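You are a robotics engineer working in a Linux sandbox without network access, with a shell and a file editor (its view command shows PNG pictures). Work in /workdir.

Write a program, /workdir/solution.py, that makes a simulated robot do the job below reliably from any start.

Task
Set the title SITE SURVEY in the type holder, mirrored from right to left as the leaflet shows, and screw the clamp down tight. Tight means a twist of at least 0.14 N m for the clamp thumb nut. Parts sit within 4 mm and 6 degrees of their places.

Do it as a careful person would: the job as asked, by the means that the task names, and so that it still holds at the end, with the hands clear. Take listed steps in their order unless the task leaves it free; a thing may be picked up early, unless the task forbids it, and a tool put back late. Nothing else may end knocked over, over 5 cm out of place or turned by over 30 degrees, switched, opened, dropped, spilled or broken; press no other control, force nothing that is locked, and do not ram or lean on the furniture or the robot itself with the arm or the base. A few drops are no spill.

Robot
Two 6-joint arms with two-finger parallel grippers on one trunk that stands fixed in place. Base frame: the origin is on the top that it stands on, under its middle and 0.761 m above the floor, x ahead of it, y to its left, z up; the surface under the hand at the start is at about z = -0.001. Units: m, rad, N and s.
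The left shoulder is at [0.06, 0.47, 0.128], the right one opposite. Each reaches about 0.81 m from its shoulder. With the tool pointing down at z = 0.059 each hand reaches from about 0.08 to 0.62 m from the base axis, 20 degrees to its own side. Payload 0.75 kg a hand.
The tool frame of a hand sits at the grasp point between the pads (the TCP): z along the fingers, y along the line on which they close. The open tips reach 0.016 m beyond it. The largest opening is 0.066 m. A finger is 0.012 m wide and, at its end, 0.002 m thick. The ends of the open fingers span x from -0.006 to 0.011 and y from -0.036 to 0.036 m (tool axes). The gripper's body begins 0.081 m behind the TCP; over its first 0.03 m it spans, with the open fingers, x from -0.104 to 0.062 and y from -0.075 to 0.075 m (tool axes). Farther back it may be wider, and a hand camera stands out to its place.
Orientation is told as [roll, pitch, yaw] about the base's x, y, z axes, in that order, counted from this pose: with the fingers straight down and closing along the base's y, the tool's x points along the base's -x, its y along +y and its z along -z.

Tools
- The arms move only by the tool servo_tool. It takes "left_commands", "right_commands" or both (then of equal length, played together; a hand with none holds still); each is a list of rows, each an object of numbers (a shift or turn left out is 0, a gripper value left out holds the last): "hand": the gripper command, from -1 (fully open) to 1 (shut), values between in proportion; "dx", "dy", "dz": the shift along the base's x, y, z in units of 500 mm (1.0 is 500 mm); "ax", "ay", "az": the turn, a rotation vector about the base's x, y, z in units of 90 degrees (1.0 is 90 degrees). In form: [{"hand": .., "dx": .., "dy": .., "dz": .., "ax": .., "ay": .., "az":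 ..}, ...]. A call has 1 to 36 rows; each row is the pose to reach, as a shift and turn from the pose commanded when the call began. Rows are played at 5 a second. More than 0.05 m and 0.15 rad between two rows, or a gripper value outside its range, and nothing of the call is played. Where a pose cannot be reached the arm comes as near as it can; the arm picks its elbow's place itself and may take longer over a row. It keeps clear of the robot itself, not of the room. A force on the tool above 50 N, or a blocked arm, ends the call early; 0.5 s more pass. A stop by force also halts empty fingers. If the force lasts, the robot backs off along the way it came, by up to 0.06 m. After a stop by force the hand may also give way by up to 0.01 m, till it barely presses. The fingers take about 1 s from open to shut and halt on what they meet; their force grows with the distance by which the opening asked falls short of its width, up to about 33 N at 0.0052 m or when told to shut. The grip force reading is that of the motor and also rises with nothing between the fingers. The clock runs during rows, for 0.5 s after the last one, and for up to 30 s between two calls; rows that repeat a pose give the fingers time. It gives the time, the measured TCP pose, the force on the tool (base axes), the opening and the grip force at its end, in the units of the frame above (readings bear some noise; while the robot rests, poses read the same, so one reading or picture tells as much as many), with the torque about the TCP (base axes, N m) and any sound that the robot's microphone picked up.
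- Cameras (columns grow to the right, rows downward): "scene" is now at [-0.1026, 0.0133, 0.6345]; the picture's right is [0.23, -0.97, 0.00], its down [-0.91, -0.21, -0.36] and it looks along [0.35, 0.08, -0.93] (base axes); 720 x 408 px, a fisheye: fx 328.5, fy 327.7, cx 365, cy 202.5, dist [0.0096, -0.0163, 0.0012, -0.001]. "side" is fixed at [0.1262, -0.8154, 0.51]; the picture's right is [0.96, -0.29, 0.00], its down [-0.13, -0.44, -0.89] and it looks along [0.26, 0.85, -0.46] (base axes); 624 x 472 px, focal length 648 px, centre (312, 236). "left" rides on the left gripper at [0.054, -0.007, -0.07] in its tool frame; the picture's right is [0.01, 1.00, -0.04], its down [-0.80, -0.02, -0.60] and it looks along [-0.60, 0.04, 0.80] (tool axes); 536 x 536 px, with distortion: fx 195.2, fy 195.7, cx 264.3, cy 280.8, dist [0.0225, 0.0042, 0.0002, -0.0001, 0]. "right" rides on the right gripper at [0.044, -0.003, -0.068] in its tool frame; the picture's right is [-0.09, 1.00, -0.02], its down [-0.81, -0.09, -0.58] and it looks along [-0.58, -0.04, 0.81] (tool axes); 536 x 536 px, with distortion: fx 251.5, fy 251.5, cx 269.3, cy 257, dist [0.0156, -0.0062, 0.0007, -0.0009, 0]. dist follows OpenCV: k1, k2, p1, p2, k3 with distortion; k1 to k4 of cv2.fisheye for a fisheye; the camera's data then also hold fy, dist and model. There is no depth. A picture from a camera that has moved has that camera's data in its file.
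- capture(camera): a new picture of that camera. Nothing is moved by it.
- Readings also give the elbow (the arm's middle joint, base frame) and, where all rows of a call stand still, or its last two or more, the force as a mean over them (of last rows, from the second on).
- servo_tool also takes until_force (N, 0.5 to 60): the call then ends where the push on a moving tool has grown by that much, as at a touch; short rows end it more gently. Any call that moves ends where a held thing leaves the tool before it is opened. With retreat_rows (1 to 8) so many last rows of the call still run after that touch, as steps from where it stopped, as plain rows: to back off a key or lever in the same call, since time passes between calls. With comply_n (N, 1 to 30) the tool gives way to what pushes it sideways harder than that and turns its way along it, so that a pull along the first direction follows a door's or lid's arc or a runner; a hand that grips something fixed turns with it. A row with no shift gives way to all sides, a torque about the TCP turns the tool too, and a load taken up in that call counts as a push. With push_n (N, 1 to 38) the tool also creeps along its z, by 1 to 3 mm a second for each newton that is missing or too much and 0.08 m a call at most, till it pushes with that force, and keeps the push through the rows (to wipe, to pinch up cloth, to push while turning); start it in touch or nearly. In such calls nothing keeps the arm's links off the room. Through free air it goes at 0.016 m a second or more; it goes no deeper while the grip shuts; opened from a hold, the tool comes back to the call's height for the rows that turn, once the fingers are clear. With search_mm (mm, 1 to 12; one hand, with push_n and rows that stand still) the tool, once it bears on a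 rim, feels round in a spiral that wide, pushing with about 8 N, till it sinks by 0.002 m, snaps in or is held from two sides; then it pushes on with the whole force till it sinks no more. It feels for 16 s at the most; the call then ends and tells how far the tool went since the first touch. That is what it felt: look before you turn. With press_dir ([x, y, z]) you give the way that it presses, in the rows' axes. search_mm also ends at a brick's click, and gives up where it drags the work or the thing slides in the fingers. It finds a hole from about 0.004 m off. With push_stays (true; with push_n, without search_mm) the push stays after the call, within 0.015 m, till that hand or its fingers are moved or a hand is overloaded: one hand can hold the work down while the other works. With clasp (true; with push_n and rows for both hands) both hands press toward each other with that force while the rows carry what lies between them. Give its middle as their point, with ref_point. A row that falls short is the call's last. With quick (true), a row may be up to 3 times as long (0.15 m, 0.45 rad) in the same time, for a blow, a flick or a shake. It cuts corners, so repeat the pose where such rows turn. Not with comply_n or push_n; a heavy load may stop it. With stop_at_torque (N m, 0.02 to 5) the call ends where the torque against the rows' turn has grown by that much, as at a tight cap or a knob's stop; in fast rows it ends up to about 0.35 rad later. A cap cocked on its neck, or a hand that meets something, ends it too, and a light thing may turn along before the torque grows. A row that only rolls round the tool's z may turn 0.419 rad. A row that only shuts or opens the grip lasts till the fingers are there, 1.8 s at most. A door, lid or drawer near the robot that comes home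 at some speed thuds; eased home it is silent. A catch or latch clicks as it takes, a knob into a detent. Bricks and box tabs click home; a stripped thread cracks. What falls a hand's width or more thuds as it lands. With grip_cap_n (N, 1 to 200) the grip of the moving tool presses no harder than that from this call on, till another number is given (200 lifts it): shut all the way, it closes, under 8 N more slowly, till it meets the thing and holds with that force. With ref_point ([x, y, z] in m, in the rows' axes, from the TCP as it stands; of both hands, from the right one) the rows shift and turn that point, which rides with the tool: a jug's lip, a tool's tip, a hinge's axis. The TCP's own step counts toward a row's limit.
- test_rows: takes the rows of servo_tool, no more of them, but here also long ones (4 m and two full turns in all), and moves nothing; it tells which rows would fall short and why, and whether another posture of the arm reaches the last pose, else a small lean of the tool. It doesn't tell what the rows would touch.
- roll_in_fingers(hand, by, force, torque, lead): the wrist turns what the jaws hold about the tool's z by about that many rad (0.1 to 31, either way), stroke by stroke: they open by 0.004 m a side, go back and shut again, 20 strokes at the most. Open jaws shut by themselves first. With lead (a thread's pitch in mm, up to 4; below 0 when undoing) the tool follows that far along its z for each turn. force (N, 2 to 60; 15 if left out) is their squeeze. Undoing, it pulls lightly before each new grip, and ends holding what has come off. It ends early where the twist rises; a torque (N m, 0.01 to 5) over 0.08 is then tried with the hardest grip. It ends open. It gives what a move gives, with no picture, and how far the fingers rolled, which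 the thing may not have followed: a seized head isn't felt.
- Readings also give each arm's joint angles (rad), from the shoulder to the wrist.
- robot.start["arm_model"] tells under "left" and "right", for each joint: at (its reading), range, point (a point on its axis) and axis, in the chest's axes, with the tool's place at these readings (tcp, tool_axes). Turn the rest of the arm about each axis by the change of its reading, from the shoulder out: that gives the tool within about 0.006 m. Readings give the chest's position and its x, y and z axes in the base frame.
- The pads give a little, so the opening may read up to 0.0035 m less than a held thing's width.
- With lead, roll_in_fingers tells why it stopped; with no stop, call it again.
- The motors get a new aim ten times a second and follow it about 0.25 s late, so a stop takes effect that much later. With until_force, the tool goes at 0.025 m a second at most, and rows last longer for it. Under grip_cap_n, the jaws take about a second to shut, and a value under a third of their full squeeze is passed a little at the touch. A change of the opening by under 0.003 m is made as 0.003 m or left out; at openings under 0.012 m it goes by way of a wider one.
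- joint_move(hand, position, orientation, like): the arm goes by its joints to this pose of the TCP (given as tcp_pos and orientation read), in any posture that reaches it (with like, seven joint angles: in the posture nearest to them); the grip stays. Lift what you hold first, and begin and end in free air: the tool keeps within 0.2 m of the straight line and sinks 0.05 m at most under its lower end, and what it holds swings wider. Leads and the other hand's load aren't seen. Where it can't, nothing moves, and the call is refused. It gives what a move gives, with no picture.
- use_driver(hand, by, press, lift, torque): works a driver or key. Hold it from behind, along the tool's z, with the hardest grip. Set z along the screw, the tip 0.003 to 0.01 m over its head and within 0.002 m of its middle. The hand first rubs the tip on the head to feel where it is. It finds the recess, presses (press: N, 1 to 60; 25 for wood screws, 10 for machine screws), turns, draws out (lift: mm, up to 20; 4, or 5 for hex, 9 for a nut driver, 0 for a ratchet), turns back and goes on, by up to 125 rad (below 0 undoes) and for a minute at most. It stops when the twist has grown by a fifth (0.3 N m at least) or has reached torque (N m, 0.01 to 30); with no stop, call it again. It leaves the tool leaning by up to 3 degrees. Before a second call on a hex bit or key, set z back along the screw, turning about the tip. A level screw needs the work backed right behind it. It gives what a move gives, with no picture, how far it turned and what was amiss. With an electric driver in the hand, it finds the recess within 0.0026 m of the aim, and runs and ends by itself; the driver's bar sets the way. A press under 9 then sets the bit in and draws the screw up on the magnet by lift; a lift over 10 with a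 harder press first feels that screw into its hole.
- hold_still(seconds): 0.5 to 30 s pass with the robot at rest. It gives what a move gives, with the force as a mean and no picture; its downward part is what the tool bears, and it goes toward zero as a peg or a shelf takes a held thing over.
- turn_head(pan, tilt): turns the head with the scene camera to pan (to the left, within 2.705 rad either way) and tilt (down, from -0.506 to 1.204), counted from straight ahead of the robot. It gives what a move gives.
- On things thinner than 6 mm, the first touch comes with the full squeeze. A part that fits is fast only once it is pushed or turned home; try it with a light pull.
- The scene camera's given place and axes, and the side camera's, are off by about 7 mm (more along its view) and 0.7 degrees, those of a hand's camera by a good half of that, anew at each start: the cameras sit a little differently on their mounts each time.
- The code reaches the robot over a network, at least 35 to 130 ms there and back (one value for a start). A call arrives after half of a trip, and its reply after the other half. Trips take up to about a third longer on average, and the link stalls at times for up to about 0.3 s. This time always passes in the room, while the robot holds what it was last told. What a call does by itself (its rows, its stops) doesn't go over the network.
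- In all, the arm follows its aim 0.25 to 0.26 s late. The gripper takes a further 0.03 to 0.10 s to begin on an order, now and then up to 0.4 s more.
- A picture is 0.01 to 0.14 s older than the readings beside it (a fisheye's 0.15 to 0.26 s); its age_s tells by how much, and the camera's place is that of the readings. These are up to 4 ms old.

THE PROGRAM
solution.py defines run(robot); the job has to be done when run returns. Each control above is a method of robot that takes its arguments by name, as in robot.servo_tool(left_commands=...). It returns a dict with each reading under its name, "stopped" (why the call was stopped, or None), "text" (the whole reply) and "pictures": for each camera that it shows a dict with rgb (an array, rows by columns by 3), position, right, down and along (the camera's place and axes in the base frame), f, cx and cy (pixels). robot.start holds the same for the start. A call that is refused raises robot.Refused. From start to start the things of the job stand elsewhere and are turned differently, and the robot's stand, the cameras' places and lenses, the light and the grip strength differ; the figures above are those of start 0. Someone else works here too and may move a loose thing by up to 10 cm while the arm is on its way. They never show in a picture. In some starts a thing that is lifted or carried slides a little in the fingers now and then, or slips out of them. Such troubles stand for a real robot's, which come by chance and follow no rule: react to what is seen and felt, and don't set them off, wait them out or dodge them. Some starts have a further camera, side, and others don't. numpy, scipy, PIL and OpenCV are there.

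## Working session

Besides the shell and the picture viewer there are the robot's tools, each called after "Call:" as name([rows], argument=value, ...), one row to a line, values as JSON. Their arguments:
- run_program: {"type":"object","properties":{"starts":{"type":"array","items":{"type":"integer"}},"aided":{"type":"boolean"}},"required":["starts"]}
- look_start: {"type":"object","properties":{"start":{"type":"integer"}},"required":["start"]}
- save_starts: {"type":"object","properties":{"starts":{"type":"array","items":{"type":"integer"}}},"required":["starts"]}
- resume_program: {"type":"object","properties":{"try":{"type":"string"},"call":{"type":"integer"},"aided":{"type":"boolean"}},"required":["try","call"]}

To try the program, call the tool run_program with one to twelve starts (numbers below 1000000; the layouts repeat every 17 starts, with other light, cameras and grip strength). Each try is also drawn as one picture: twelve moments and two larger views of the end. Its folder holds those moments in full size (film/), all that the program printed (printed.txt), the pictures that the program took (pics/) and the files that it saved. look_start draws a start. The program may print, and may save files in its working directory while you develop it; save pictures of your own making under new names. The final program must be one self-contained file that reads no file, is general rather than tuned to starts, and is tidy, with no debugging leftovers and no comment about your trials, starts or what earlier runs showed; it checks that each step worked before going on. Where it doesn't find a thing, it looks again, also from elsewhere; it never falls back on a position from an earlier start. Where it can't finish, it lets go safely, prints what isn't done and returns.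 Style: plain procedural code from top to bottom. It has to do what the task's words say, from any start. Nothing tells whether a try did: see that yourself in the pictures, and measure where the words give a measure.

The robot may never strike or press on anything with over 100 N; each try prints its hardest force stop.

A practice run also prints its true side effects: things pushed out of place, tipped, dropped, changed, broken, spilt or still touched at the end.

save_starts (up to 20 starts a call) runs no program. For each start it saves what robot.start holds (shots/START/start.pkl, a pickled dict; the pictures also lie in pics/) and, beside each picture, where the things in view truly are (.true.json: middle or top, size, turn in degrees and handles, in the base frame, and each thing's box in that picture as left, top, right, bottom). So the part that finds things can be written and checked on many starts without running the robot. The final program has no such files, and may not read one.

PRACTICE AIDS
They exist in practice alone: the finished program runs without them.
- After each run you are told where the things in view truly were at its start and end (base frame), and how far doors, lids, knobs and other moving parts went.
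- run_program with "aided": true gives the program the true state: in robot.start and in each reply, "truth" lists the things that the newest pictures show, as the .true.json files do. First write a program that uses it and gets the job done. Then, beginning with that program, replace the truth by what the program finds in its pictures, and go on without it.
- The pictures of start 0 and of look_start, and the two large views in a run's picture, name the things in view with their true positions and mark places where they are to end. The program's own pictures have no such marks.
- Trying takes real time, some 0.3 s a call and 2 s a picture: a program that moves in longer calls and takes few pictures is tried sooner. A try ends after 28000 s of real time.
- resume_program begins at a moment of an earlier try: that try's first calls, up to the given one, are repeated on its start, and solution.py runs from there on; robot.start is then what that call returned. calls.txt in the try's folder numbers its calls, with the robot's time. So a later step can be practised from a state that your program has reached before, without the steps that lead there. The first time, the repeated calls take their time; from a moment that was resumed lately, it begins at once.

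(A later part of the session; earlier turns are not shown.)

```bash
cd /workdir && ls && ls src dev && cat mk.sh lg && wc -l src/*.py && cat src/a_geom.py src/b_move.py
```

```text
__pycache__
dev
lg
mk.sh
overview.py
pics
runs
shots
solution.py
src
start0
dev:
avg.pkl
base.py
cen.pkl
crop.py
data.py
dbg.py
faces.pkl
found.pkl
kin.py
log.txt
meas.py
mont.py
poses4.pkl
t1.py
t10.py
t11.py
t12.py
t13.py
t14.py
t15.py
t16.py
t17.py
t18.py
t19.py
t2.py
t20.py
t3.py
t4.py
t5.py
t6.py
t7.py
t8.py
t9.py
truth.py
vis.py

src:
a_geom.py
b_move.py
c_cam.py
d_shape.py
debug.py
e_find.py
f_plan.py
g_handle.py
h_clamp.py
x_collect.py
x_fric.py
x_shape.py
x_t1.py
x_t2.py
#!/bin/bash
# usage: mk.sh main.py  -> builds a debug solution.py
cd /workdir/src; cat [a-m]_*.py debug.py $@ > ../solution.py; python3 -m py_compile ../solution.py
#!/bin/bash
# lg RUN START [grep pattern]
grep -v '\] grid\|\] anchor\|\] tips\|\] cal\|\] mat' /workdir/runs/$(printf %03d $1)_start$2/log.txt | sed 's/  */ /g; s/\[ /[/g; s/ \]/]/g; s/-0\. /0 /g; s/\. / /g' | grep -a "${3:-.}" | cut -c1-${W:-220}
  183 src/a_geom.py
  135 src/b_move.py
  217 src/c_cam.py
  244 src/d_shape.py
   49 src/debug.py
  142 src/e_find.py
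  110 src/f_plan.py
  194 src/g_handle.py
   86 src/h_clamp.py
   47 src/x_collect.py
   10 src/x_fric.py
   21 src/x_shape.py
    7 src/x_t1.py
    7 src/x_t2.py
 1452 total
"""Sets the title SITE SURVEY in the type holder and screws the clamp down.

Lengths are millimetres and poses are 4 x 4 matrices. The work is laid out in the frame of the
mat: x away from the robot, y to its left, z up, scaled so that a grid square is 20 wide. The
grid tells where a hand camera truly is, and each picture refines the calibration of its arm.
"""
import functools
import itertools

import cv2
import numpy as np
from scipy.spatial.transform import Rotation

# The robot.
SHOULDER = np.array([60.0, 470.0, 128.0])
UPPER_ARM, FOREARM, HAND, CRANK = np.hypot(60, 300), 300.0, 200.0, np.arctan2(60, 300)
JOINT_LOW = np.array([-1.0, -1.3, 0.42, -1.5, 0.35, -2.95])
JOINT_HIGH = np.array([2.0, 1.15, 2.8, 1.5, 2.13, 2.95])
JOINT_SCATTER = np.array([2.0, 3.0, 4.0, 2.2, 3.7, 2.5]) / 1000
# Lag of each joint behind its command: constant, by load, by direction, by both. Learnt on the way.
USUAL_LAG = np.array([[0, 0, 6, 0], [0, -18, 0, 11], [0, -11, 7, 0], [0, 0, 2, 0], [0, 0, 1, 0], [0, 0, 6, 0]]) / 1000
LAG_SPREAD = np.array([[2, 0, 3, 0], [3, 4, 2, 3], [3, 3, 3, 0], [3, 0, 2, 0], [3, 8, 1, 0], [2, 0, 3, 0]]) / 1000
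TOOL_DOWN = np.diag([-1.0, 1.0, -1.0])
FULL_GAP = 66.0

# The mat.
PITCH = 20.0
MAT_X, MAT_Y, MAT_THICKNESS = (-170.0, 170.0), (-400.0, 400.0), 6.0
EX, EY, EZ = np.eye(3)
HALF_TURN = np.diag([-1.0, -1, 1, 1])


class Failure(Exception):
    """A step could not be done."""


class Mishap(Failure):
    """A step went wrong, but may be tried again."""


# ---------------------------------------------------------------- geometry

def turn(vector):
    return cv2.Rodrigues(np.asarray(vector, float))[0]


def turn_vector(matrix):
    return Rotation.from_matrix(matrix[:3, :3]).as_rotvec()


def pose(position=(0, 0, 0), axes=np.eye(3)):
    result = np.eye(4)
    result[:3, :3], result[:3, 3] = axes, position
    return result


def inverse(frame):
    return pose(-frame[:3, :3].T @ frame[:3, 3], frame[:3, :3].T)


def apply(frame, points):
    return np.asarray(points, float) @ frame[:3, :3].T + frame[:3, 3]


def shifted(frame, shift):
    return pose(frame[:3, 3] + shift, frame[:3, :3])


def unit(vectors):
    return vectors / (np.linalg.norm(vectors, axis=-1, keepdims=True) + 1e-12)


def yaw_of(frame):
    return np.arctan2(frame[1, 0], frame[0, 0])


def tilt_of(frame):
    return np.arccos(np.clip(frame[2, 2], -1, 1))


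# ---------------------------------------------------------------- arm model

def shoulder_of(arm):
    return SHOULDER * [1, arm['side'], 1]


def forward(arm, q):
    """Tool pose in the base frame at the joint angles q."""
    way = -arm['side'] * EZ
    swing = turn(q[0] * way)
    fore = swing @ turn((q[1] + q[2]) * EY)
    wrist = shoulder_of(arm) + UPPER_ARM * swing @ turn((q[1] + CRANK) * EY)[:, 2] + FOREARM * fore[:, 2]
    axes = fore @ turn(q[3] * way) @ turn(q[4] * EY) @ turn(q[5] * way)
    return pose(wrist + HAND * axes[:, 2], axes)


def backward(arm, tool):
    """Joint angles for a tool pose in the base frame; the elbow is straight if it is too far."""
    wrist = tool[:3, 3] - HAND * tool[:3, 2] - shoulder_of(arm)
    bend = np.arccos(np.clip((wrist @ wrist - UPPER_ARM ** 2 - FOREARM ** 2) / (2 * UPPER_ARM * FOREARM), -1, 1))
    swing = np.arctan2(wrist[1], wrist[0])
    upper = (np.arctan2(np.hypot(wrist[0], wrist[1]), wrist[2])
             - np.arctan2(FOREARM * np.sin(bend), UPPER_ARM + FOREARM * np.cos(bend)))
    rest = (turn(swing * EZ) @ turn((upper + bend) * EY)).T @ tool[:3, :3]
    way = -arm['side']
    return np.array([way * swing, upper - CRANK, bend + CRANK, way * np.arctan2(rest[1, 2], rest[0, 2]),
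                     tilt_of(rest), way * np.arctan2(rest[2, 1], -rest[2, 0])])


# A calibration holds the mat's origin, yaw and scale, the joints' offsets and sag, and the
# error of the camera's mount.
ORIGIN, YAW, SCALE, OFFSETS, SAG, MOUNT_SHIFT, MOUNT_TURN = (
    slice(0, 3), 3, 4, slice(5, 11), slice(11, 14), slice(14, 17), slice(17, 20))
CALIBRATION_SPREAD = np.r_[30, 30, 12, 0.06, 0.04, 0.005, 0.01, 0.01, 0.04, 0.07, 0.04,
                           [0.005] * 3, [5] * 3, [0.008] * 3]


def joint_errors(q, cal):
    levers = np.sin([q[1] + CRANK, q[1] + q[2], q[1] + q[2] + q[4]]) * cal[SAG]
    return cal[OFFSETS] + [0, levers[0], levers[1], 0, levers[2], 0]


def base_to_mat(frame, cal):
    axes = turn(-cal[YAW] * EZ)
    return pose(axes @ (frame[:3, 3] - cal[ORIGIN]) / cal[SCALE], axes @ frame[:3, :3])


def tool_pose(arm, q=None):
    """Where the tool truly is on the mat when its joints read q."""
    q = arm['q'] if q is None else q
    return base_to_mat(forward(arm, q + joint_errors(q, arm['cal'])), arm['cal'])


def mount_of(arm, cal):
    return pose(arm['mount'][:3, 3] + cal[MOUNT_SHIFT], turn(cal[MOUNT_TURN]) @ arm['mount'][:3, :3])


def camera_pose(arm, q, cal):
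    return base_to_mat(forward(arm, q + joint_errors(q, cal)) @ mount_of(arm, cal), cal)


def joints_for(arm, tool):
    """The joint readings at which the tool truly has this pose on the mat."""
    cal = arm['cal']
    axes = turn(cal[YAW] * EZ)
    q = backward(arm, pose(cal[ORIGIN] + cal[SCALE] * axes @ tool[:3, 3], axes @ tool[:3, :3]))
    return q - joint_errors(q, cal)


def joint_margin(arm, tool):
    """How far the nearest joint stays from its limit; below zero the pose is out of reach."""
    q = joints_for(arm, tool)
    return min((q - JOINT_LOW).min(), (JOINT_HIGH - q).min())


def within_reach(arm, tool):
    """The tool pose, leaned away from the shoulder as far as the arm's length asks."""
    outward = unit((tool[:3, 3] - base_to_mat(pose(shoulder_of(arm)), arm['cal'])[:3, 3]) * [1, 1, 0])
    for _ in range(40):
        if joints_for(arm, tool)[2] >= JOINT_LOW[2]:
            break
        tool = pose(tool[:3, 3], turn(0.02 * np.cross(outward, EZ)) @ tool[:3, :3])
    return tool


def refine_calibration(arm, misfit):
    """One step of an iterated Kalman filter; misfit(cal) gives errors in units of their noise."""
    prior, cal = arm['cal'], arm['cal']
    for _ in range(3):
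        error = misfit(cal)
        steps = np.diag(CALIBRATION_SPREAD * 1e-3)
        slope = np.array([(misfit(cal + step) - error) / step.sum() for step in steps]).T
        spread = slope @ arm['cal_cov'] @ slope.T + np.eye(len(error))
        gain = arm['cal_cov'] @ slope.T @ np.linalg.inv(spread)
        surprise = error + slope @ (prior - cal)
        cal = prior - gain @ surprise
    if surprise @ np.linalg.solve(spread, surprise) > 25 * len(error):
        return False
    keep = np.eye(len(cal)) - gain @ slope
    arm['cal'], arm['cal_cov'] = cal, keep @ arm['cal_cov'] @ keep.T + gain @ gain.T
    return True


# ---------------------------------------------------------------- moving

def note(arm, reply):
    """Takes this arm's readings from a reply."""
    name = arm['name']
    axes = Rotation.from_euler('xyz', reply[name + '_orientation']).as_matrix() @ TOOL_DOWN
    arm['q'] = backward(arm, pose(1000 * np.array(reply[name + '_tcp_pos']), axes))
    arm['gap'] = 1000 * reply[name + '_finger_gap']
    arm['reply'] = reply
    DEBUG_note(arm, reply)
    return reply


def joint_move(arm, q):
    """Moves by the joints, after which the commanded pose is known exactly."""
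    tool = forward(arm, q)
    angles = Rotation.from_matrix(tool[:3, :3] @ TOOL_DOWN).as_euler('xyz')
    reply = arm['robot'].joint_move(hand=arm['name'], position=(tool[:3, 3] / 1000).tolist(),
                                    orientation=angles.tolist(), like=np.insert(q, 2, 0).tolist())
    arm['aim'] = q
    note(arm, reply)


def play(arm, aims, gap=None, **options):
    """Plays commanded joint angles as rows."""
    stations, aims = [arm['aim']] + list(aims), []
    for before, after in zip(stations, stations[1:]):
        step = inverse(forward(arm, before)) @ forward(arm, after)
        most = 0.41 if np.array_equal(before[:5], after[:5]) else 0.146
        parts = int(max(np.linalg.norm(step[:3, 3]) / 48, max(np.linalg.norm(turn_vector(step)), abs(after[5] - before[5])) / most)) + 1
        aims += [before + (after - before) * (i + 1) / parts for i in range(parts)]
    for first in range(0, len(aims), 36):
        start, rows = forward(arm, arm['aim']), []
        for q in aims[first:first + 36]:
            tool = forward(arm, q)
            values = np.r_[(tool[:3, 3] - start[:3, 3]) / 500, turn_vector(tool @ inverse(start)) / (np.pi / 2)]
            rows.append(dict(zip(('dx', 'dy', 'dz', 'ax', 'ay', 'az'), values.tolist())))
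            if gap is not None:
                rows[-1]['hand'] = float(np.clip(1 - 2 * gap / FULL_GAP, -1, 1))
        reply = arm['robot'].servo_tool(**{arm['name'] + '_commands': rows}, **options)
        arm['aim'] = q
        note(arm, reply)
        if reply['stopped']:
            raise Mishap('the %s arm was stopped: %s' % (arm['name'], reply['stopped']))


def path(arm, start, goal, speed):
    """Joint angles along a straight line of the tool between two postures."""
    a, b = tool_pose(arm, start), tool_pose(arm, goal)
    swing = np.linalg.norm(a[:3, 2] - b[:3, 2]) + abs(goal[5] - start[5]) + 0.5 * abs(goal[0] - start[0])
    count = int(np.ceil(max(np.linalg.norm(b[:3, 3] - a[:3, 3]) / speed, swing / 0.13, 1)))
    result = []
    for share in np.arange(1, count) / count:
        rough = tool_pose(arm, start + share * (goal - start))
        blend = a + share * (b - a)
        axes = turn(np.cross(rough[:3, 2], unit(blend[:3, 2]))) @ rough[:3, :3]
        q = joints_for(arm, within_reach(arm, pose(blend[:3, 3], axes)))
        q[5] = start[5] + share * (goal[5] - start[5])
        result.append(q)
    return result + [goal]


def friction_terms(q, ways):
    """For each joint, the terms on which its lag behind the command depends: load and direction."""
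    fore = np.sin(q[1] + q[2])
    load = np.array([0, 0.6 * (np.sin(q[1] + CRANK) + fore), fore, 0, np.sin(q[1] + q[2] + q[4]), 0])
    return np.c_[np.ones(6), load, ways, ways * load]


def aim_for(arm, q, ways):
    """The command under which joints moving these ways come to rest at q."""
    return q + (friction_terms(q, ways) * arm['lag']).sum(1)


def learn_friction(arm, ways, distance):
    """Updates the estimate of the joints' lag after a move through free air."""
    terms = friction_terms(arm['q'], ways)
    arm['lag_cov'][:, 0, 0] += (0.0004 + 0.00001 * min(distance, 100)) ** 2
    for joint in np.flatnonzero(np.abs(ways) > 0.9):
        cov, term = arm['lag_cov'][joint], terms[joint]
        gain = cov @ term / (term @ cov @ term + JOINT_SCATTER[joint] ** 2)
        error = arm['aim'][joint] - arm['q'][joint] - term @ arm['lag'][joint]
        arm['lag'][joint] += gain * np.clip(error, -0.015, 0.015)
        cov -= np.outer(gain, term @ cov)


def go(arm, *tools, speed=35, gap=None, free=True):
    """Moves the tool in straight lines, by `speed` per row; `free` says that nothing will be touched."""
    distance = np.linalg.norm(tools[-1][:3, 3] - tool_pose(arm)[:3, 3])
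    stations = [arm['q']]
    for tool in tools:
        goal = joints_for(arm, within_reach(arm, tool))
        stations += path(arm, stations[-1], goal, speed)
    ways = [np.clip((after - before) / 0.002, -1, 1) for before, after in zip(stations, stations[1:])]
    aims = [aim_for(arm, q, way) for q, way in zip(stations[1:], ways)]
    if np.abs(goal - stations[-2]).max() > 0.04:
        aims[-1:] = [aims[-1] + share * (stations[-2] - goal) for share in (0.3, 0.06, 0)]
    play(arm, aims, gap)
    if free:
        learn_friction(arm, ways[-1], distance)


def offset(frame, goal):
    """The shift and the turn that bring a frame to the goal."""
    return np.r_[goal[:3, 3] - frame[:3, 3], turn_vector(goal @ inverse(frame))]


def nudge(arm, tool, free=True, gap=None):
    """One small move toward a pose. Sticky joints that are near enough are left at rest."""
    now, weights = tool_pose(arm), np.r_[1, 1, 1, 60, 60, 100]
    slope = np.array([weights * offset(now, tool_pose(arm, arm['q'] + step)) for step in 1e-4 * np.eye(6)]).T / 1e-4
    wanted = slope @ (joints_for(arm, tool) - arm['q'])
    choices = []
    for swing, upper, fore, roll in np.ndindex(2, 2, 2, 2):
        moving = np.array([swing, upper, fore, 1, 1, roll])
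        change = moving * np.linalg.lstsq(slope * moving, wanted, rcond=None)[0]
        choices.append((np.sum((slope @ change - wanted) ** 2) + np.sum((slope * moving * JOINT_SCATTER) ** 2) / 4,
                        change))
    change = min(choices, key=lambda choice: choice[0])[1]
    play(arm, [aim_for(arm, arm['q'] + change, np.sign(change))], gap)
    if free:
        learn_friction(arm, np.sign(change), 0)


def settle(arm, tool, tolerance=(1.0, 1.0, 1.0), tries=8):
    """Corrects the tool in free air till it is within the tolerance along each axis of the mat."""
    for k in range(tries):
        error = offset(tool_pose(arm), tool)
        DEBUG_settle(k, error)
        if (np.abs(error) < np.r_[tolerance, 0.02, 0.02, 0.012]).all():
            return True
        nudge(arm, tool)
    return False
```

```bash
cd /workdir && cat src/c_cam.py src/d_shape.py
```

```text
# ---------------------------------------------------------------- cameras

def lens_of(picture):
    matrix = np.array([[picture['f'], 0, picture['cx']], [0, picture.get('fy', picture['f']), picture['cy']], [0, 0, 1]])
    return matrix, np.array(picture.get('dist', np.zeros(5)), float)


def stated_camera(picture):
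    axes = np.array([picture['right'], picture['down'], picture['along']]).T
    return pose(1000 * np.array(picture['position']), Rotation.from_matrix(axes).as_matrix())


def rays_of(view, pixels):
    """Directions, in the camera's axes, in which these pixels look."""
    flat = cv2.undistortPoints(np.asarray(pixels, float).reshape(-1, 1, 2), *view['lens']).reshape(-1, 2)
    return np.c_[flat, np.ones(len(flat))]


def project(view, points, camera=None):
    """Pixels at which points on the mat appear."""
    matrix, (k1, k2, p1, p2, k3) = view['lens']
    local = apply(inverse(view['camera'] if camera is None else camera), points)
    depth = np.maximum(local[..., 2], 1e-3)
    x, y = np.clip(local[..., 0] / depth, -9, 9), np.clip(local[..., 1] / depth, -9, 9)
    r2 = np.minimum(x * x + y * y, 4.5)
    radial = 1 + r2 * (k1 + r2 * (k2 + r2 * k3))
    u = x * radial + 2 * p1 * x * y + p2 * (r2 + 2 * x * x)
    v = y * radial + 2 * p2 * x * y + p1 * (r2 + 2 * y * y)
    return np.stack([matrix[0, 0] * u + matrix[0, 2], matrix[1, 1] * v + matrix[1, 2]], -1)


def on_level(view, pixels, height):
    """Points at this height over the mat that these pixels show."""
    rays = rays_of(view, pixels) @ view['camera'][:3, :3].T
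    eye = view['camera'][:3, 3]
    return eye + rays * ((height - eye[2]) / np.minimum(rays[:, 2:], -1e-3))


def sample(image, pixels):
    """Image values at pixels given in an array of any shape; zero outside the image."""
    flat = pixels.reshape(-1, pixels.shape[-2], 2).astype(np.float32)
    values = cv2.remap(image, flat[..., 0], flat[..., 1], cv2.INTER_LINEAR)
    return values.reshape(pixels.shape[:-1] + image.shape[2:])


def blur(image, sigma):
    return cv2.GaussianBlur(np.asarray(image, np.float32), (0, 0), sigma)


def grow(mask, size):
    return cv2.dilate(mask.astype(np.uint8), np.ones((size, size), np.uint8)) > 0


def blue_mask(rgb):
    smooth = blur(rgb, 1.5)
    return (smooth[..., 2] - smooth[..., 0] > 0.2 * (smooth[..., 2] + 25)) & (smooth[..., 2] > 40)


def grid_marks(rgb):
    """Pixels on the mat's grid lines, and the lines' directions there."""
    inside = ~grow(~blue_mask(rgb), 11)
    inside[:5] = inside[-5:] = inside[:, :5] = inside[:, -5:] = False
    if inside.sum() < 2000:
        return np.zeros((0, 2)), np.zeros((0, 2))
    grey = np.log(blur(rgb @ [0.4, 0.4, 0.2], 1.6) + 15)
    gx, gy = cv2.Sobel(grey, -1, 1, 0) / 8, cv2.Sobel(grey, -1, 0, 1) / 8
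    xx, yy, xy = (cv2.Sobel(grey, -1, *order) / 4 for order in ((2, 0), (0, 2), (1, 1)))
    double = np.arctan2(-2 * xy, yy - xx)
    weight = inside * np.maximum(np.hypot((xx - yy) / 2, xy) - (xx + yy) / 2, 0) ** 2
    across = np.arctan2(blur(weight * np.sin(double), 3), blur(weight * np.cos(double), 3)) / 2
    nx, ny = np.cos(across), np.sin(across)
    ridge = -(xx * nx * nx + 2 * xy * nx * ny + yy * ny * ny)
    offset = (gx * nx + gy * ny) / np.maximum(ridge, 1e-6)
    on = inside & (np.abs(offset) < 0.55) & (ridge > max(0.003, np.percentile(ridge[inside], 85)))
    v, u = np.nonzero(on)
    return np.c_[u + (offset * nx)[on], v + (offset * ny)[on]], np.c_[-ny[on], nx[on]]


def camera_from_grid(view):
    """The camera's pose from the grid, nearest to the expected one, with its covariance; or None."""
    pixels, along = grid_marks(view['rgb'])
    if len(pixels) < 400:
        return None
    rays = rays_of(view, pixels)
    normals, rays = unit(np.cross(rays, rays_of(view, pixels + along))), unit(rays)
    eye, axes = view['camera'][:3, 3], view['camera'][:3, :3]

    # The directions of the lines give the camera's axes.
    each = np.arange(len(rays))
    for tolerance in (0.25, 0.2, 0.15, 0.1, 0.07, 0.05, 0.05, 0.04, 0.04):
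        normal, ray = normals @ axes.T, rays @ axes.T
        sine = np.sqrt(1.001 - ray[:, :2] ** 2)
        way = np.argmin(np.abs(normal[:, :2]) / sine, 1)
        error = (normal[:, :2] / sine)[each, way]
        slope = np.cross(normal, np.eye(3)[way]) / sine[each, way][:, None]
        axes = turn(robust_step(slope, error, tolerance)[0]) @ axes
    good = (np.abs(error) < 0.15) & (ray[:, 2] < -0.3)
    rays, way, each = rays[good], 1 - way[good], np.arange(good.sum())
    if min((way == 0).sum(), (way == 1).sum()) < 100:
        return None

    # Their spacing gives its height, and their phase its place within a square.
    ray = rays @ axes.T
    run = -ray[each, way] / ray[:, 2]
    heights = eye[2] * np.exp(np.linspace(-0.2, 0.2, 101))
    waves = np.exp(2j * np.pi * np.outer(heights, run) / PITCH) / (1 + run * run) @ np.eye(2)[way]
    best = np.argmax(np.abs(waves).sum(1))
    phase = -np.angle(waves[best]) / (2 * np.pi) * PITCH
    eye = np.r_[phase + PITCH * np.round((eye[:2] - phase) / PITCH), heights[best]]

    for tolerance in (4, 3, 2, 1.5, 1, 1, 0.7, 0.7):
        ray = rays @ axes.T
        run = -ray[each, way] / ray[:, 2]
        pull = -eye[2] / ray[:, 2:] * np.c_[np.eye(2)[way], run]
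        pixels_per_mm = view['lens'][0][0, 0] / rays[:, 2] / np.linalg.norm((pull @ axes)[:, :2], axis=1)
        error = ((eye[way] + eye[2] * run + PITCH / 2) % PITCH - PITCH / 2) * pixels_per_mm
        slope = np.c_[np.eye(2)[way], run, np.cross(ray, pull)] * pixels_per_mm[:, None]
        step, cov = robust_step(slope, error, tolerance)
        eye, axes = eye + step[:3], turn(step[3:]) @ axes
    if min(np.mean(np.abs(error[way == k]) < 1) for k in (0, 1)) < 0.6:
        return None
    eye[:2] -= PITCH * np.round((eye[:2] - view['camera'][:2, 3]) / PITCH)
    return pose(eye, axes), cov


def robust_step(slope, error, tolerance, stiffness=1e-6):
    """A Gauss-Newton step that pays little heed to errors beyond the tolerance, and its covariance."""
    weight = 1 / (1 + (error / tolerance) ** 2) ** 2
    cov = np.linalg.inv(slope.T @ (slope * weight[:, None]) + stiffness * np.eye(slope.shape[1]))
    return -cov @ slope.T @ (weight * error), cov


def look(arm):
    """Takes a picture with the arm's camera, finds where it was taken and learns from that."""
    picture = arm['robot'].capture(camera=arm['name'])['pictures'][arm['name']]
    q = backward(arm, stated_camera(picture) @ inverse(arm['mount']))
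    view = {'rgb': np.asarray(picture['rgb'], np.float32), 'lens': lens_of(picture),
            'camera': camera_pose(arm, q, arm['cal']), 'gap': arm['gap'], 'located': False}
    DEBUG_picture(arm, picture, view)
    found = camera_from_grid(view)
    if found:
        seen, cov = found
        whiten = np.linalg.inv(np.linalg.cholesky(2 * cov + np.diag([0.25] * 3 + [0.0012] * 3) ** 2))

        def misfit(cal):
            expected = camera_pose(arm, q, cal)
            return whiten @ np.r_[expected[:3, 3] - seen[:3, 3], turn_vector(expected @ inverse(seen))]

        DEBUG('grid', seen[:3, 3] - view['camera'][:3, 3], np.degrees(turn_vector(seen @ inverse(view['camera']))), np.sqrt(np.diag(cov))[:3])
        view['located'] = refine_calibration(arm, misfit)
        sharp = view['located'] and np.trace(cov[:3, :3]) < 0.3 ** 2
        view['camera'] = seen if sharp else camera_pose(arm, q, arm['cal'])
    view['tool'] = view['camera'] @ inverse(camera_pose(arm, q, arm['cal'])) @ tool_pose(arm, q)
    prepare(view, view['camera'] @ inverse(mount_of(arm, arm['cal'])))
    DEBUG_view(arm, view)
    return view


def find_mat(robot):
    """The mat's rough middle and yaw in the base frame, from the head's camera."""
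    for pan, tilt in ((0.0, 0.95), (0.25, 1.1), (-0.25, 0.8)):
        robot.turn_head(pan=pan, tilt=tilt)
        robot.hold_still(seconds=0.5)
        picture = robot.capture(camera='scene')['pictures']['scene']
        count, labels, stats, _ = cv2.connectedComponentsWithStats(
            (~grow(~blue_mask(picture['rgb']), 3)).astype(np.uint8))
        camera = stated_camera(picture)
        for label in 1 + np.argsort(-stats[1:, cv2.CC_STAT_AREA])[:3]:
            pixels = np.argwhere(labels == label)[:, None, ::-1].astype(float)
            flat = cv2.fisheye.undistortPoints(np.ascontiguousarray(pixels), *lens_of(picture)).reshape(-1, 2)
            rays = np.c_[flat, np.ones(len(flat))] @ camera[:3, :3].T
            points = camera[:2, 3] - rays[:, :2] * camera[2, 3] / np.minimum(rays[:, 2:], -0.05)
            middle, sides, angle = cv2.minAreaRect(points.astype(np.float32))
            DEBUG('mat', middle, sides, angle)
            if 600 < max(sides) < 950 and 250 < min(sides) < 420:
                return np.r_[middle, 0], np.radians((angle + 45) % 90 - 45), max(sides) / np.ptp(MAT_Y)
    raise Failure('the mat with the type was not found')


def anchor_grid(arm, views):
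    """Grid squares are all alike: the mat's edges tell by how many the views are off."""
    across, along = np.linspace(-160, 160, 40), arm['side'] * np.linspace(0, 390, 40)
    edges = [(np.c_[np.full(40, MAT_X[0]), along, np.zeros(40)], -EX),
             (np.c_[across, np.full(40, arm['side'] * MAT_Y[1]), np.zeros(40)], arm['side'] * EY)]
    shades = [blue_mask(view['rgb']) * np.float32(2) - (view['rgb'].max(2) > 70) for view in views]
    shift = np.zeros(3)
    for edge, outward in edges:
        scores = {}
        for step in PITCH * np.arange(-4, 5):
            strips = edge + np.array([step - 6, step + 10])[:, None, None] * outward
            seen = [sample(shade, project(view, strips)) for shade, view in zip(shades, views)]
            scores[step] = sum(np.sum((inner > 0.5) & (outer < -0.5)) for inner, outer in seen)
        DEBUG('anchor', list(map(int, scores.values())))
        if max(scores.values()) < 10:
            raise Failure('the edges of the mat were not seen')
        shift += max(scores, key=scores.get) * outward
    for view in views:
        view['camera'] = pose(-shift) @ view['camera']
    change = np.eye(len(arm['cal']))
    moved = turn(arm['cal'][YAW] * EZ) @ shift
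    change[ORIGIN, SCALE], change[ORIGIN, YAW] = moved, arm['cal'][SCALE] * np.cross(EZ, moved)
    arm['cal'][ORIGIN] += arm['cal'][SCALE] * moved
    arm['cal_cov'] = change @ arm['cal_cov'] @ change.T


def new_arm(robot, name):
    arm = {'robot': robot, 'name': name, 'side': 1 if name == 'left' else -1,
           'cal': np.zeros(len(CALIBRATION_SPREAD)), 'cal_cov': np.diag(CALIBRATION_SPREAD ** 2),
           'lag': USUAL_LAG.copy(), 'lag_cov': np.array([np.diag(spread ** 2) for spread in LAG_SPREAD])}
    arm['cal'][SCALE] = 1
    note(arm, robot.start)
    picture = robot.start['pictures'].get(name) or robot.capture(camera=name)['pictures'][name]
    arm['mount'] = inverse(forward(arm, arm['q'])) @ stated_camera(picture)
    arm['parked'] = backward(arm, pose([300, 440 * arm['side'], 230], TOOL_DOWN))
    return arm


# ---------------------------------------------------------------- shapes and their fit to pictures

# A part's frame lies in its middle. On a letter, x points to the glyph's top and z out of its face.
TITLE = 'SITE SURVEY'
SPACER, NUT, BAR, HOLDER = ' ', 'nut', 'bar', 'holder'
BODY, TYPE_HEIGHT, RELIEF, STROKE = 21.0, 23.2, 2.5, 3.0
WIDTHS = {'S': 15.0, 'I': 9.0, 'T': 15.8, 'E': 13.6, 'U': 17.0, 'R': 16.4, 'V': 18.1, 'Y': 17.7, 'A': 20.0, 'L': 13.0}
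SIZES = {kind: np.array([BODY, width, TYPE_HEIGHT]) for kind, width in WIDTHS.items()}
SIZES.update({SPACER: np.array([BODY, 10.6, 18.8]), NUT: np.array([22.0, 22, 20]), BAR: np.array([30.1, 156.4, 8])})
# The strokes of the mirrored glyphs, as (right, up) from the middle of the face.
GLYPHS = {
    'S': [[(-5.6, 3.1), (-3.2, 5.1), (0, 5.8), (3.5, 5), (5.3, 2.8), (3.5, 0.6), (-3.5, -0.6), (-5.3, -2.8),
           (-3.5, -5), (0, -5.8), (3.2, -5.1), (5.6, -3.1)]],
    'I': [[(0, -7.2), (0, 7.2)]],
    'T': [[(-6.9, 5.7), (6.9, 5.7)], [(0, 5.7), (0, -7.2)]],
    'E': [[(4.4, -7.2), (4.4, 7.2)], [(4.4, 5.7), (-5.9, 5.7)], [(4.4, 0), (-4.1, 0)], [(4.4, -5.7), (-5.9, -5.7)]],
    'U': [[(-6, 7.2), (-6, -2), (-4.5, -4.2), (-1.8, -5.6), (1.8, -5.6), (4.5, -4.2), (6, -2), (6, 7.2)]],
    'R': [[(5.7, -7.2), (5.7, 7.2)], [(5.7, 5.7), (-3.3, 5.7), (-5.5, 4), (-5.5, 1.7), (-3.3, 0), (5.7, 0)],
          [(0.6, 0), (-6.4, -6.6)]],
    'V': [[(-7.2, 6.9), (0, -5.7), (7.2, 6.9)]],
    'Y': [[(-7.3, 6.6), (0, -0.5), (7.3, 6.6)], [(0, -0.5), (0, -7.2)]],
    'A': [[(-8.4, -7.1), (0, 6.6), (8.4, -7.1)], [(-5.5, -2.3), (5.5, -2.3)]],
    'L': [[(4, 7.6), (4, -7.6)], [(4, -6), (-5.7, -6)]]}
# The holder, in a frame of its own that lies close to the mat's.
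PLATE_X, PLATE_END, FLOOR = (-31.7, 29.8), 95.9, 9.4
LIP_X, LIP_TOP, WALL_X, WALL_TOP, CHANNEL_END = (-3.4, -0.4), 11.4, 21.0, 18.5, 82.4
STUD_X, STUD_Y, STUD_TOP, BORE, BORE_X = -18.8, 52.0, 29.0, 3.25, -3.0
HOLDER_BOXES = [((-1, 0, FLOOR / 2), (61.5, 2 * PLATE_END, FLOOR)), ((80, 0, 13), (104, 24, 26)),
                ((WALL_X + 4.4, 0, WALL_TOP / 2), (8.8, 2 * PLATE_END, WALL_TOP))]
HOLDER_BOXES += [((9, side * (CHANNEL_END + 6.75), WALL_TOP / 2), (24.5, 13.5, WALL_TOP)) for side in (-1, 1)]
HOLDER_BOXES += [((STUD_X, side * STUD_Y, STUD_TOP / 2), (5, 5, STUD_TOP)) for side in (-1, 1)]
# The fingertips in the tool's frame: how far they reach, and their two corners.
TIP_Z, TIP_X = 15.7, (-1.4, 9.1)


def outline(corners, faces=(EZ, EZ), bright=0, step=1.0):
    """Edge points along a polyline: place, direction, the faces that meet there, and whether the
    left side is the brighter one (1), the right (-1) or either (0)."""
    rows = []
    for a, b in zip(np.asarray(corners, float), np.asarray(corners, float)[1:]):
        count = max(int(np.linalg.norm(b - a) / step), 1)
        rows += [np.r_[a + (b - a) * (i + 0.5) / count, unit(b - a), faces[0], faces[1], bright] for i in range(count)]
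    return np.array(rows)


def circle(middle, radius, bright=0, face=EZ):
    angles = np.linspace(0, 2 * np.pi, 33)
    return outline(middle + radius * np.c_[np.cos(angles), face[2] * np.sin(angles), 0 * angles], (face, face), bright)


def box_edges(low, high, step=1.5):
    edges, middle, half = [], (low + high) / 2, (high - low) / 2
    for along, first, second in ((EX, EY, EZ), (EY, EZ, EX), (EZ, EX, EY)):
        for faces in ((first, second), (first, -second), (-first, second), (-first, -second)):
            centre = middle + half * (faces[0] + faces[1])
            edges.append(outline([centre - (half - 1) * along, centre + (half - 1) * along], faces, 0, step))
    return np.vstack(edges)


def glyph_distance(kind, x, y):
    """How far points on a letter's face lie outside its glyph."""
    points, distance = np.stack([-y, x], -1), np.inf
    for stroke in map(np.array, GLYPHS[kind]):
        for a, b in zip(stroke, stroke[1:]):
            way, local = unit(b - a), points - (a + b) / 2
            distance = np.minimum(distance, np.maximum(np.abs(local @ way) - np.linalg.norm(b - a) / 2,
                                                       np.abs(local @ [-way[1], way[0]]) - STROKE / 2))
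        for joint in stroke[1:-1]:
            distance = np.minimum(distance, np.linalg.norm(points - joint, axis=-1) - STROKE / 2)
    return distance


def glyph_edges(kind):
    edges = []
    for stroke in GLYPHS[kind]:
        line = np.array([(up, -right, TYPE_HEIGHT / 2) for right, up in stroke])
        for a, b in zip(line, line[1:]):
            left = STROKE / 2 * np.cross(EZ, unit(b - a))
            edges.append(outline([a - left, b - left, b + left, a + left, a - left], bright=1, step=0.6))
    edges = np.vstack(edges)
    outside = edges[:, :3] + 0.5 * np.cross(edges[:, 3:6], EZ)
    return edges[glyph_distance(kind, outside[:, 0], outside[:, 1]) > 0.45]


def holder_edges():
    lines = [[(x, -PLATE_END, z), (x, PLATE_END, z)] for x, z in ((PLATE_X[0], FLOOR), (PLATE_X[1], WALL_TOP))]
    lines += [[(x, -CHANNEL_END, z), (x, CHANNEL_END, z)] for x, z in ((WALL_X, WALL_TOP),)]
    edges = [outline(line, step=4) for line in lines]
    for side in (-1, 1):
        edges.append(outline([(PLATE_X[0], side * PLATE_END, FLOOR), (LIP_X[0] - 6, side * PLATE_END, FLOOR)], step=2))
        edges.append(outline([(WALL_X, side * CHANNEL_END, WALL_TOP), (LIP_X[0], side * CHANNEL_END, WALL_TOP),
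                              (LIP_X[0], side * PLATE_END, WALL_TOP), (PLATE_X[1], side * PLATE_END, WALL_TOP)], step=2))
    return np.vstack(edges)


def finger_edges(gap):
    """The outline of the two dark fingertips as the hand's camera sees it."""
    corners = np.array([(TIP_X[1] + 2.7, 7.7, TIP_Z - 15), (TIP_X[1], -0.1, TIP_Z), (TIP_X[0], -0.1, TIP_Z),
                        (TIP_X[0] - 5.1, 1.3, TIP_Z - 15)]) + gap / 2 * EY
    return np.vstack([outline(corners * [1, side, 1], (-EZ, -EZ), -side) for side in (-1, 1)])


@functools.cache
def edges_of(kind):
    if kind == HOLDER:
        return holder_edges()
    half = SIZES[kind] / 2
    if kind == NUT:
        return np.vstack([circle(half * EZ, half[0] - 0.2), circle(half * EZ, BORE, -1)])
    if kind == BAR:
        top = outline(half * [(1, 1, 1), (-1, 1, 1), (-1, -1, 1), (1, -1, 1), (1, 1, 1)], step=2.5)
        return np.vstack([top] + [circle([BORE_X, side * STUD_Y, half[2]], BORE, -1) for side in (-1, 1)])
    if kind == SPACER:
        return box_edges(-half, half, 1.0)
    return np.vstack([glyph_edges(kind), box_edges(-half, half - RELIEF * EZ)])


def prepare(view, tool):
    """Adds to a view its edge images and the mask of what the fingers leave free."""
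    view['light'] = blur(view['rgb'] ** 2, 0.8)
    tone = np.log(np.sqrt(view['light']) + 60)
    gx, gy = cv2.Sobel(tone, -1, 1, 0) / 8, cv2.Sobel(tone, -1, 0, 1) / 8
    energy = (gx * gx + gy * gy).sum(2)
    level = np.maximum(energy, 2 * blur(energy, 1.5)) + 0.045 ** 2
    view['edges'] = blur(np.dstack([(gx * gx - gy * gy).sum(2) / level, 2 * (gx * gy).sum(2) / level,
                                    gx[..., 0] / np.sqrt(level / 2), gy[..., 0] / np.sqrt(level / 2)]), 1.3)
    view['free'] = np.zeros(energy.shape, np.float32)
    view['free'][4:-4, 4:-4] = 1
    tip = np.array([(TIP_X[0] - 0.7, -0.8, TIP_Z + 0.7), (TIP_X[1] + 0.7, -0.8, TIP_Z + 0.7)] * 2)
    root = np.array([(-29, 5, -60), (-29, 90, -60), (26, 90, -40), (26, 20, -40)])
    for side in (-1, 1):
        hull = (np.linspace(tip, root, 6).reshape(-1, 3) + view['gap'] / 2 * EY) * [1, side, 1]
        cv2.fillConvexPoly(view['free'], cv2.convexHull(np.round(project(view, apply(tool, hull))).astype(np.int32)), 0)


def seen_edges(view, edges, frames):
    """For one frame or many: the edge points, their pixels, the normals to their left, and which are in sight."""
    axes, places = np.swapaxes(frames[..., :3, :3], -1, -2), frames[..., None, :3, 3]
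    points = edges[:, :3] @ axes + places
    sight = unit(view['camera'][:3, 3] - points)
    facing = np.maximum((sight * (edges[:, 6:9] @ axes)).sum(-1), (sight * (edges[:, 9:12] @ axes)).sum(-1))
    pixels = project(view, points)
    normals = unit(project(view, points + 0.2 * edges[:, 3:6] @ axes) - pixels)[..., ::-1] * [1, -1]
    in_sight = (facing > np.where(edges[:, 12] == 0, 0.08, 0.3)) & (sample(view['free'], pixels) > 0.9)
    return points, pixels, normals, in_sight


def support(views, edges, frames):
    """How well the pictures' edges bear out each of these frames of a shape."""
    total, count = np.zeros(len(frames)), np.zeros(len(frames))
    for view in views:
        _, pixels, normals, in_sight = seen_edges(view, edges, frames)
        found, nx, ny = sample(view['edges'], pixels), normals[..., 0], normals[..., 1]
        either = found[..., 0] * (nx * nx - ny * ny) + found[..., 1] * 2 * nx * ny
        signed = edges[:, 12] * (found[..., 2] * nx + found[..., 3] * ny)
        total += (np.where(edges[:, 12] == 0, either, signed) * in_sight).sum(1)
        count += in_sight.sum(1)
    return total / (count + 0.1 * len(edges))


def edge_errors(view, edges, frame, reach):
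    """Seeks each edge within `reach` to either side. Gives the errors in pixels, their slopes with
    respect to a shift and a turn of the frame, and how clear each edge is."""
    points, pixels, normals, in_sight = seen_edges(view, edges, frame)
    if in_sight.sum() < 8:
        return np.zeros(0), np.zeros((0, 6)), np.zeros(0)
    points, pixels, normals, bright = points[in_sight], pixels[in_sight], normals[in_sight], edges[in_sight, 12:]
    slope = np.stack([((project(view, points + 0.01 * way) - pixels) * normals).sum(1) for way in np.eye(3)], 1) / 0.01
    span = np.maximum(reach * np.linalg.norm(slope, axis=1, keepdims=True), 1.5)
    steps = np.arange(-2 * np.ceil(min(span.max(), 40)) - 2, 2 * np.ceil(min(span.max(), 40)) + 3) / 2
    line = pixels[:, None] + steps[:, None] * normals[:, None]
    aside = (normals[:, ::-1] * [1, -1])[:, None]
    profile = (sample(view['light'], line + 0.8 * aside) + sample(view['light'], line - 0.8 * aside)) / 2
    rise, steps = profile[:, 2:] - profile[:, :-2], steps[2:-2]
    strength = np.where(bright == 0, np.linalg.norm(rise, axis=2), np.maximum(bright * (rise @ [0.8, 0.6, 0.3]), 0))
    before, here, after = strength[:, :-2], strength[:, 1:-1], strength[:, 2:]
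    contrast = here / (2 * profile[:, 2:-2].mean(2) + 4000)
    peaks = (here >= before) & (here > after) & (np.abs(steps) <= span)
    merit = peaks * np.sqrt(contrast) * np.exp(-(steps / span) ** 2)
    best = np.arange(len(merit)), merit.argmax(1)
    found = steps[best[1]] + 0.25 * (after - before)[best] / np.maximum((2 * here - before - after)[best], 1e-6)
    clear = peaks[best] * contrast[best] ** 2 / (contrast[best] ** 2 + 0.04 ** 2)
    return np.where(clear > 0, -found, 9), np.c_[slope, np.cross(points - frame[:3, 3], slope)], clear


LEVEL = np.eye(6)[[0, 1, 5]] * [5, 5, 0, 0, 0, 0.3]
FREELY = np.diag([5, 5, 5, 0.3, 0.3, 0.3])


def fit(views, edges, frame, freedom=LEVEL, reaches=(2.5, 1.5, 1, 0.6)):
    """Moves a shape's frame till its edges lie on the pictures' edges. Each row of `freedom` is a
    shift and turn that it may well take. Gives the frame and the share of the edges that were found."""
    moved, share = np.zeros(len(freedom)), 0.0
    for reach in reaches:
        error, slope, clear = map(np.concatenate, zip(*[edge_errors(view, edges, frame, reach) for view in views]))
        if len(error) < 0.1 * len(edges):
            return frame, 0.0
        tolerance = np.maximum(0.6 * reach * np.linalg.norm(slope[:, :3], axis=1), 0.9)
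        slope, step = slope @ freedom.T, np.zeros(len(freedom))
        for _ in range(4):
            weight = clear / (1 + ((error + slope @ step) / tolerance) ** 2) ** 2 / 3
            step = -np.linalg.solve(slope.T @ (slope * weight[:, None]) + np.eye(len(step)),
                                    slope.T @ (weight * error) + moved)
        moved, change = moved + step, step @ freedom
        frame = pose(frame[:3, 3] + change[:3], turn(change[3:]) @ frame[:3, :3])
        share = np.sum(clear * np.exp(-((error + slope @ step) / 1.2) ** 2)) / len(error)
    return frame, share


def frames_around(frame, shifts, turns=(0.0,)):
    """The frame under each of these shifts and each of these turns about the vertical."""
    frames = np.repeat([pose(frame[:3, 3], turn(angle * EZ) @ frame[:3, :3]) for angle in turns], len(shifts), 0)
    frames[:, :3, 3] += np.tile(shifts, (len(turns), 1))
    return frames


def lattice(reach, step):
    """Shifts, `step` apart, that go as far along each axis as `reach` tells."""
    ranges = [step * np.arange(-(far // step), far // step + 1) for far in reach]
    return np.stack(np.meshgrid(*ranges, indexing='ij'), -1).reshape(-1, 3)


def search(views, edges, frames, freedom=LEVEL, tries=3):
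    """Fits a shape, setting out from those of the frames that look best."""
    scores = support(views, edges[::max(len(edges) // 60, 1)], frames)
    fits = []
    for _ in range(tries):
        best = frames[scores.argmax()]
        fits.append(fit(views, edges, best, freedom))
        scores[np.abs((frames - best) * [12, 12, 12, 1]).max((1, 2)) < 2.5] = -1
    return max(fits, key=lambda found: found[1])


def find_fingertips(arm, view, reach):
    """Refines the camera's place on the hand by where it sees the open fingertips."""
    tool = view['camera'] @ inverse(mount_of(arm, arm['cal']))
    unmasked = dict(view, free=np.ones_like(view['free']))
    frames = frames_around(tool, lattice([reach] * 3, 1.5))
    tool, share = search([unmasked], finger_edges(view['gap']), frames, FREELY[:3], 1)
    tips = apply(inverse(view['camera']) @ tool, [4, 0, 10])
    DEBUG('tips', share, apply(mount_of(arm, arm['cal']), tips) - [4, 0, 10])
    return share > 0.75 and refine_calibration(arm, lambda cal: (apply(mount_of(arm, cal), tips) - [4, 0, 10]) / 0.3)
```

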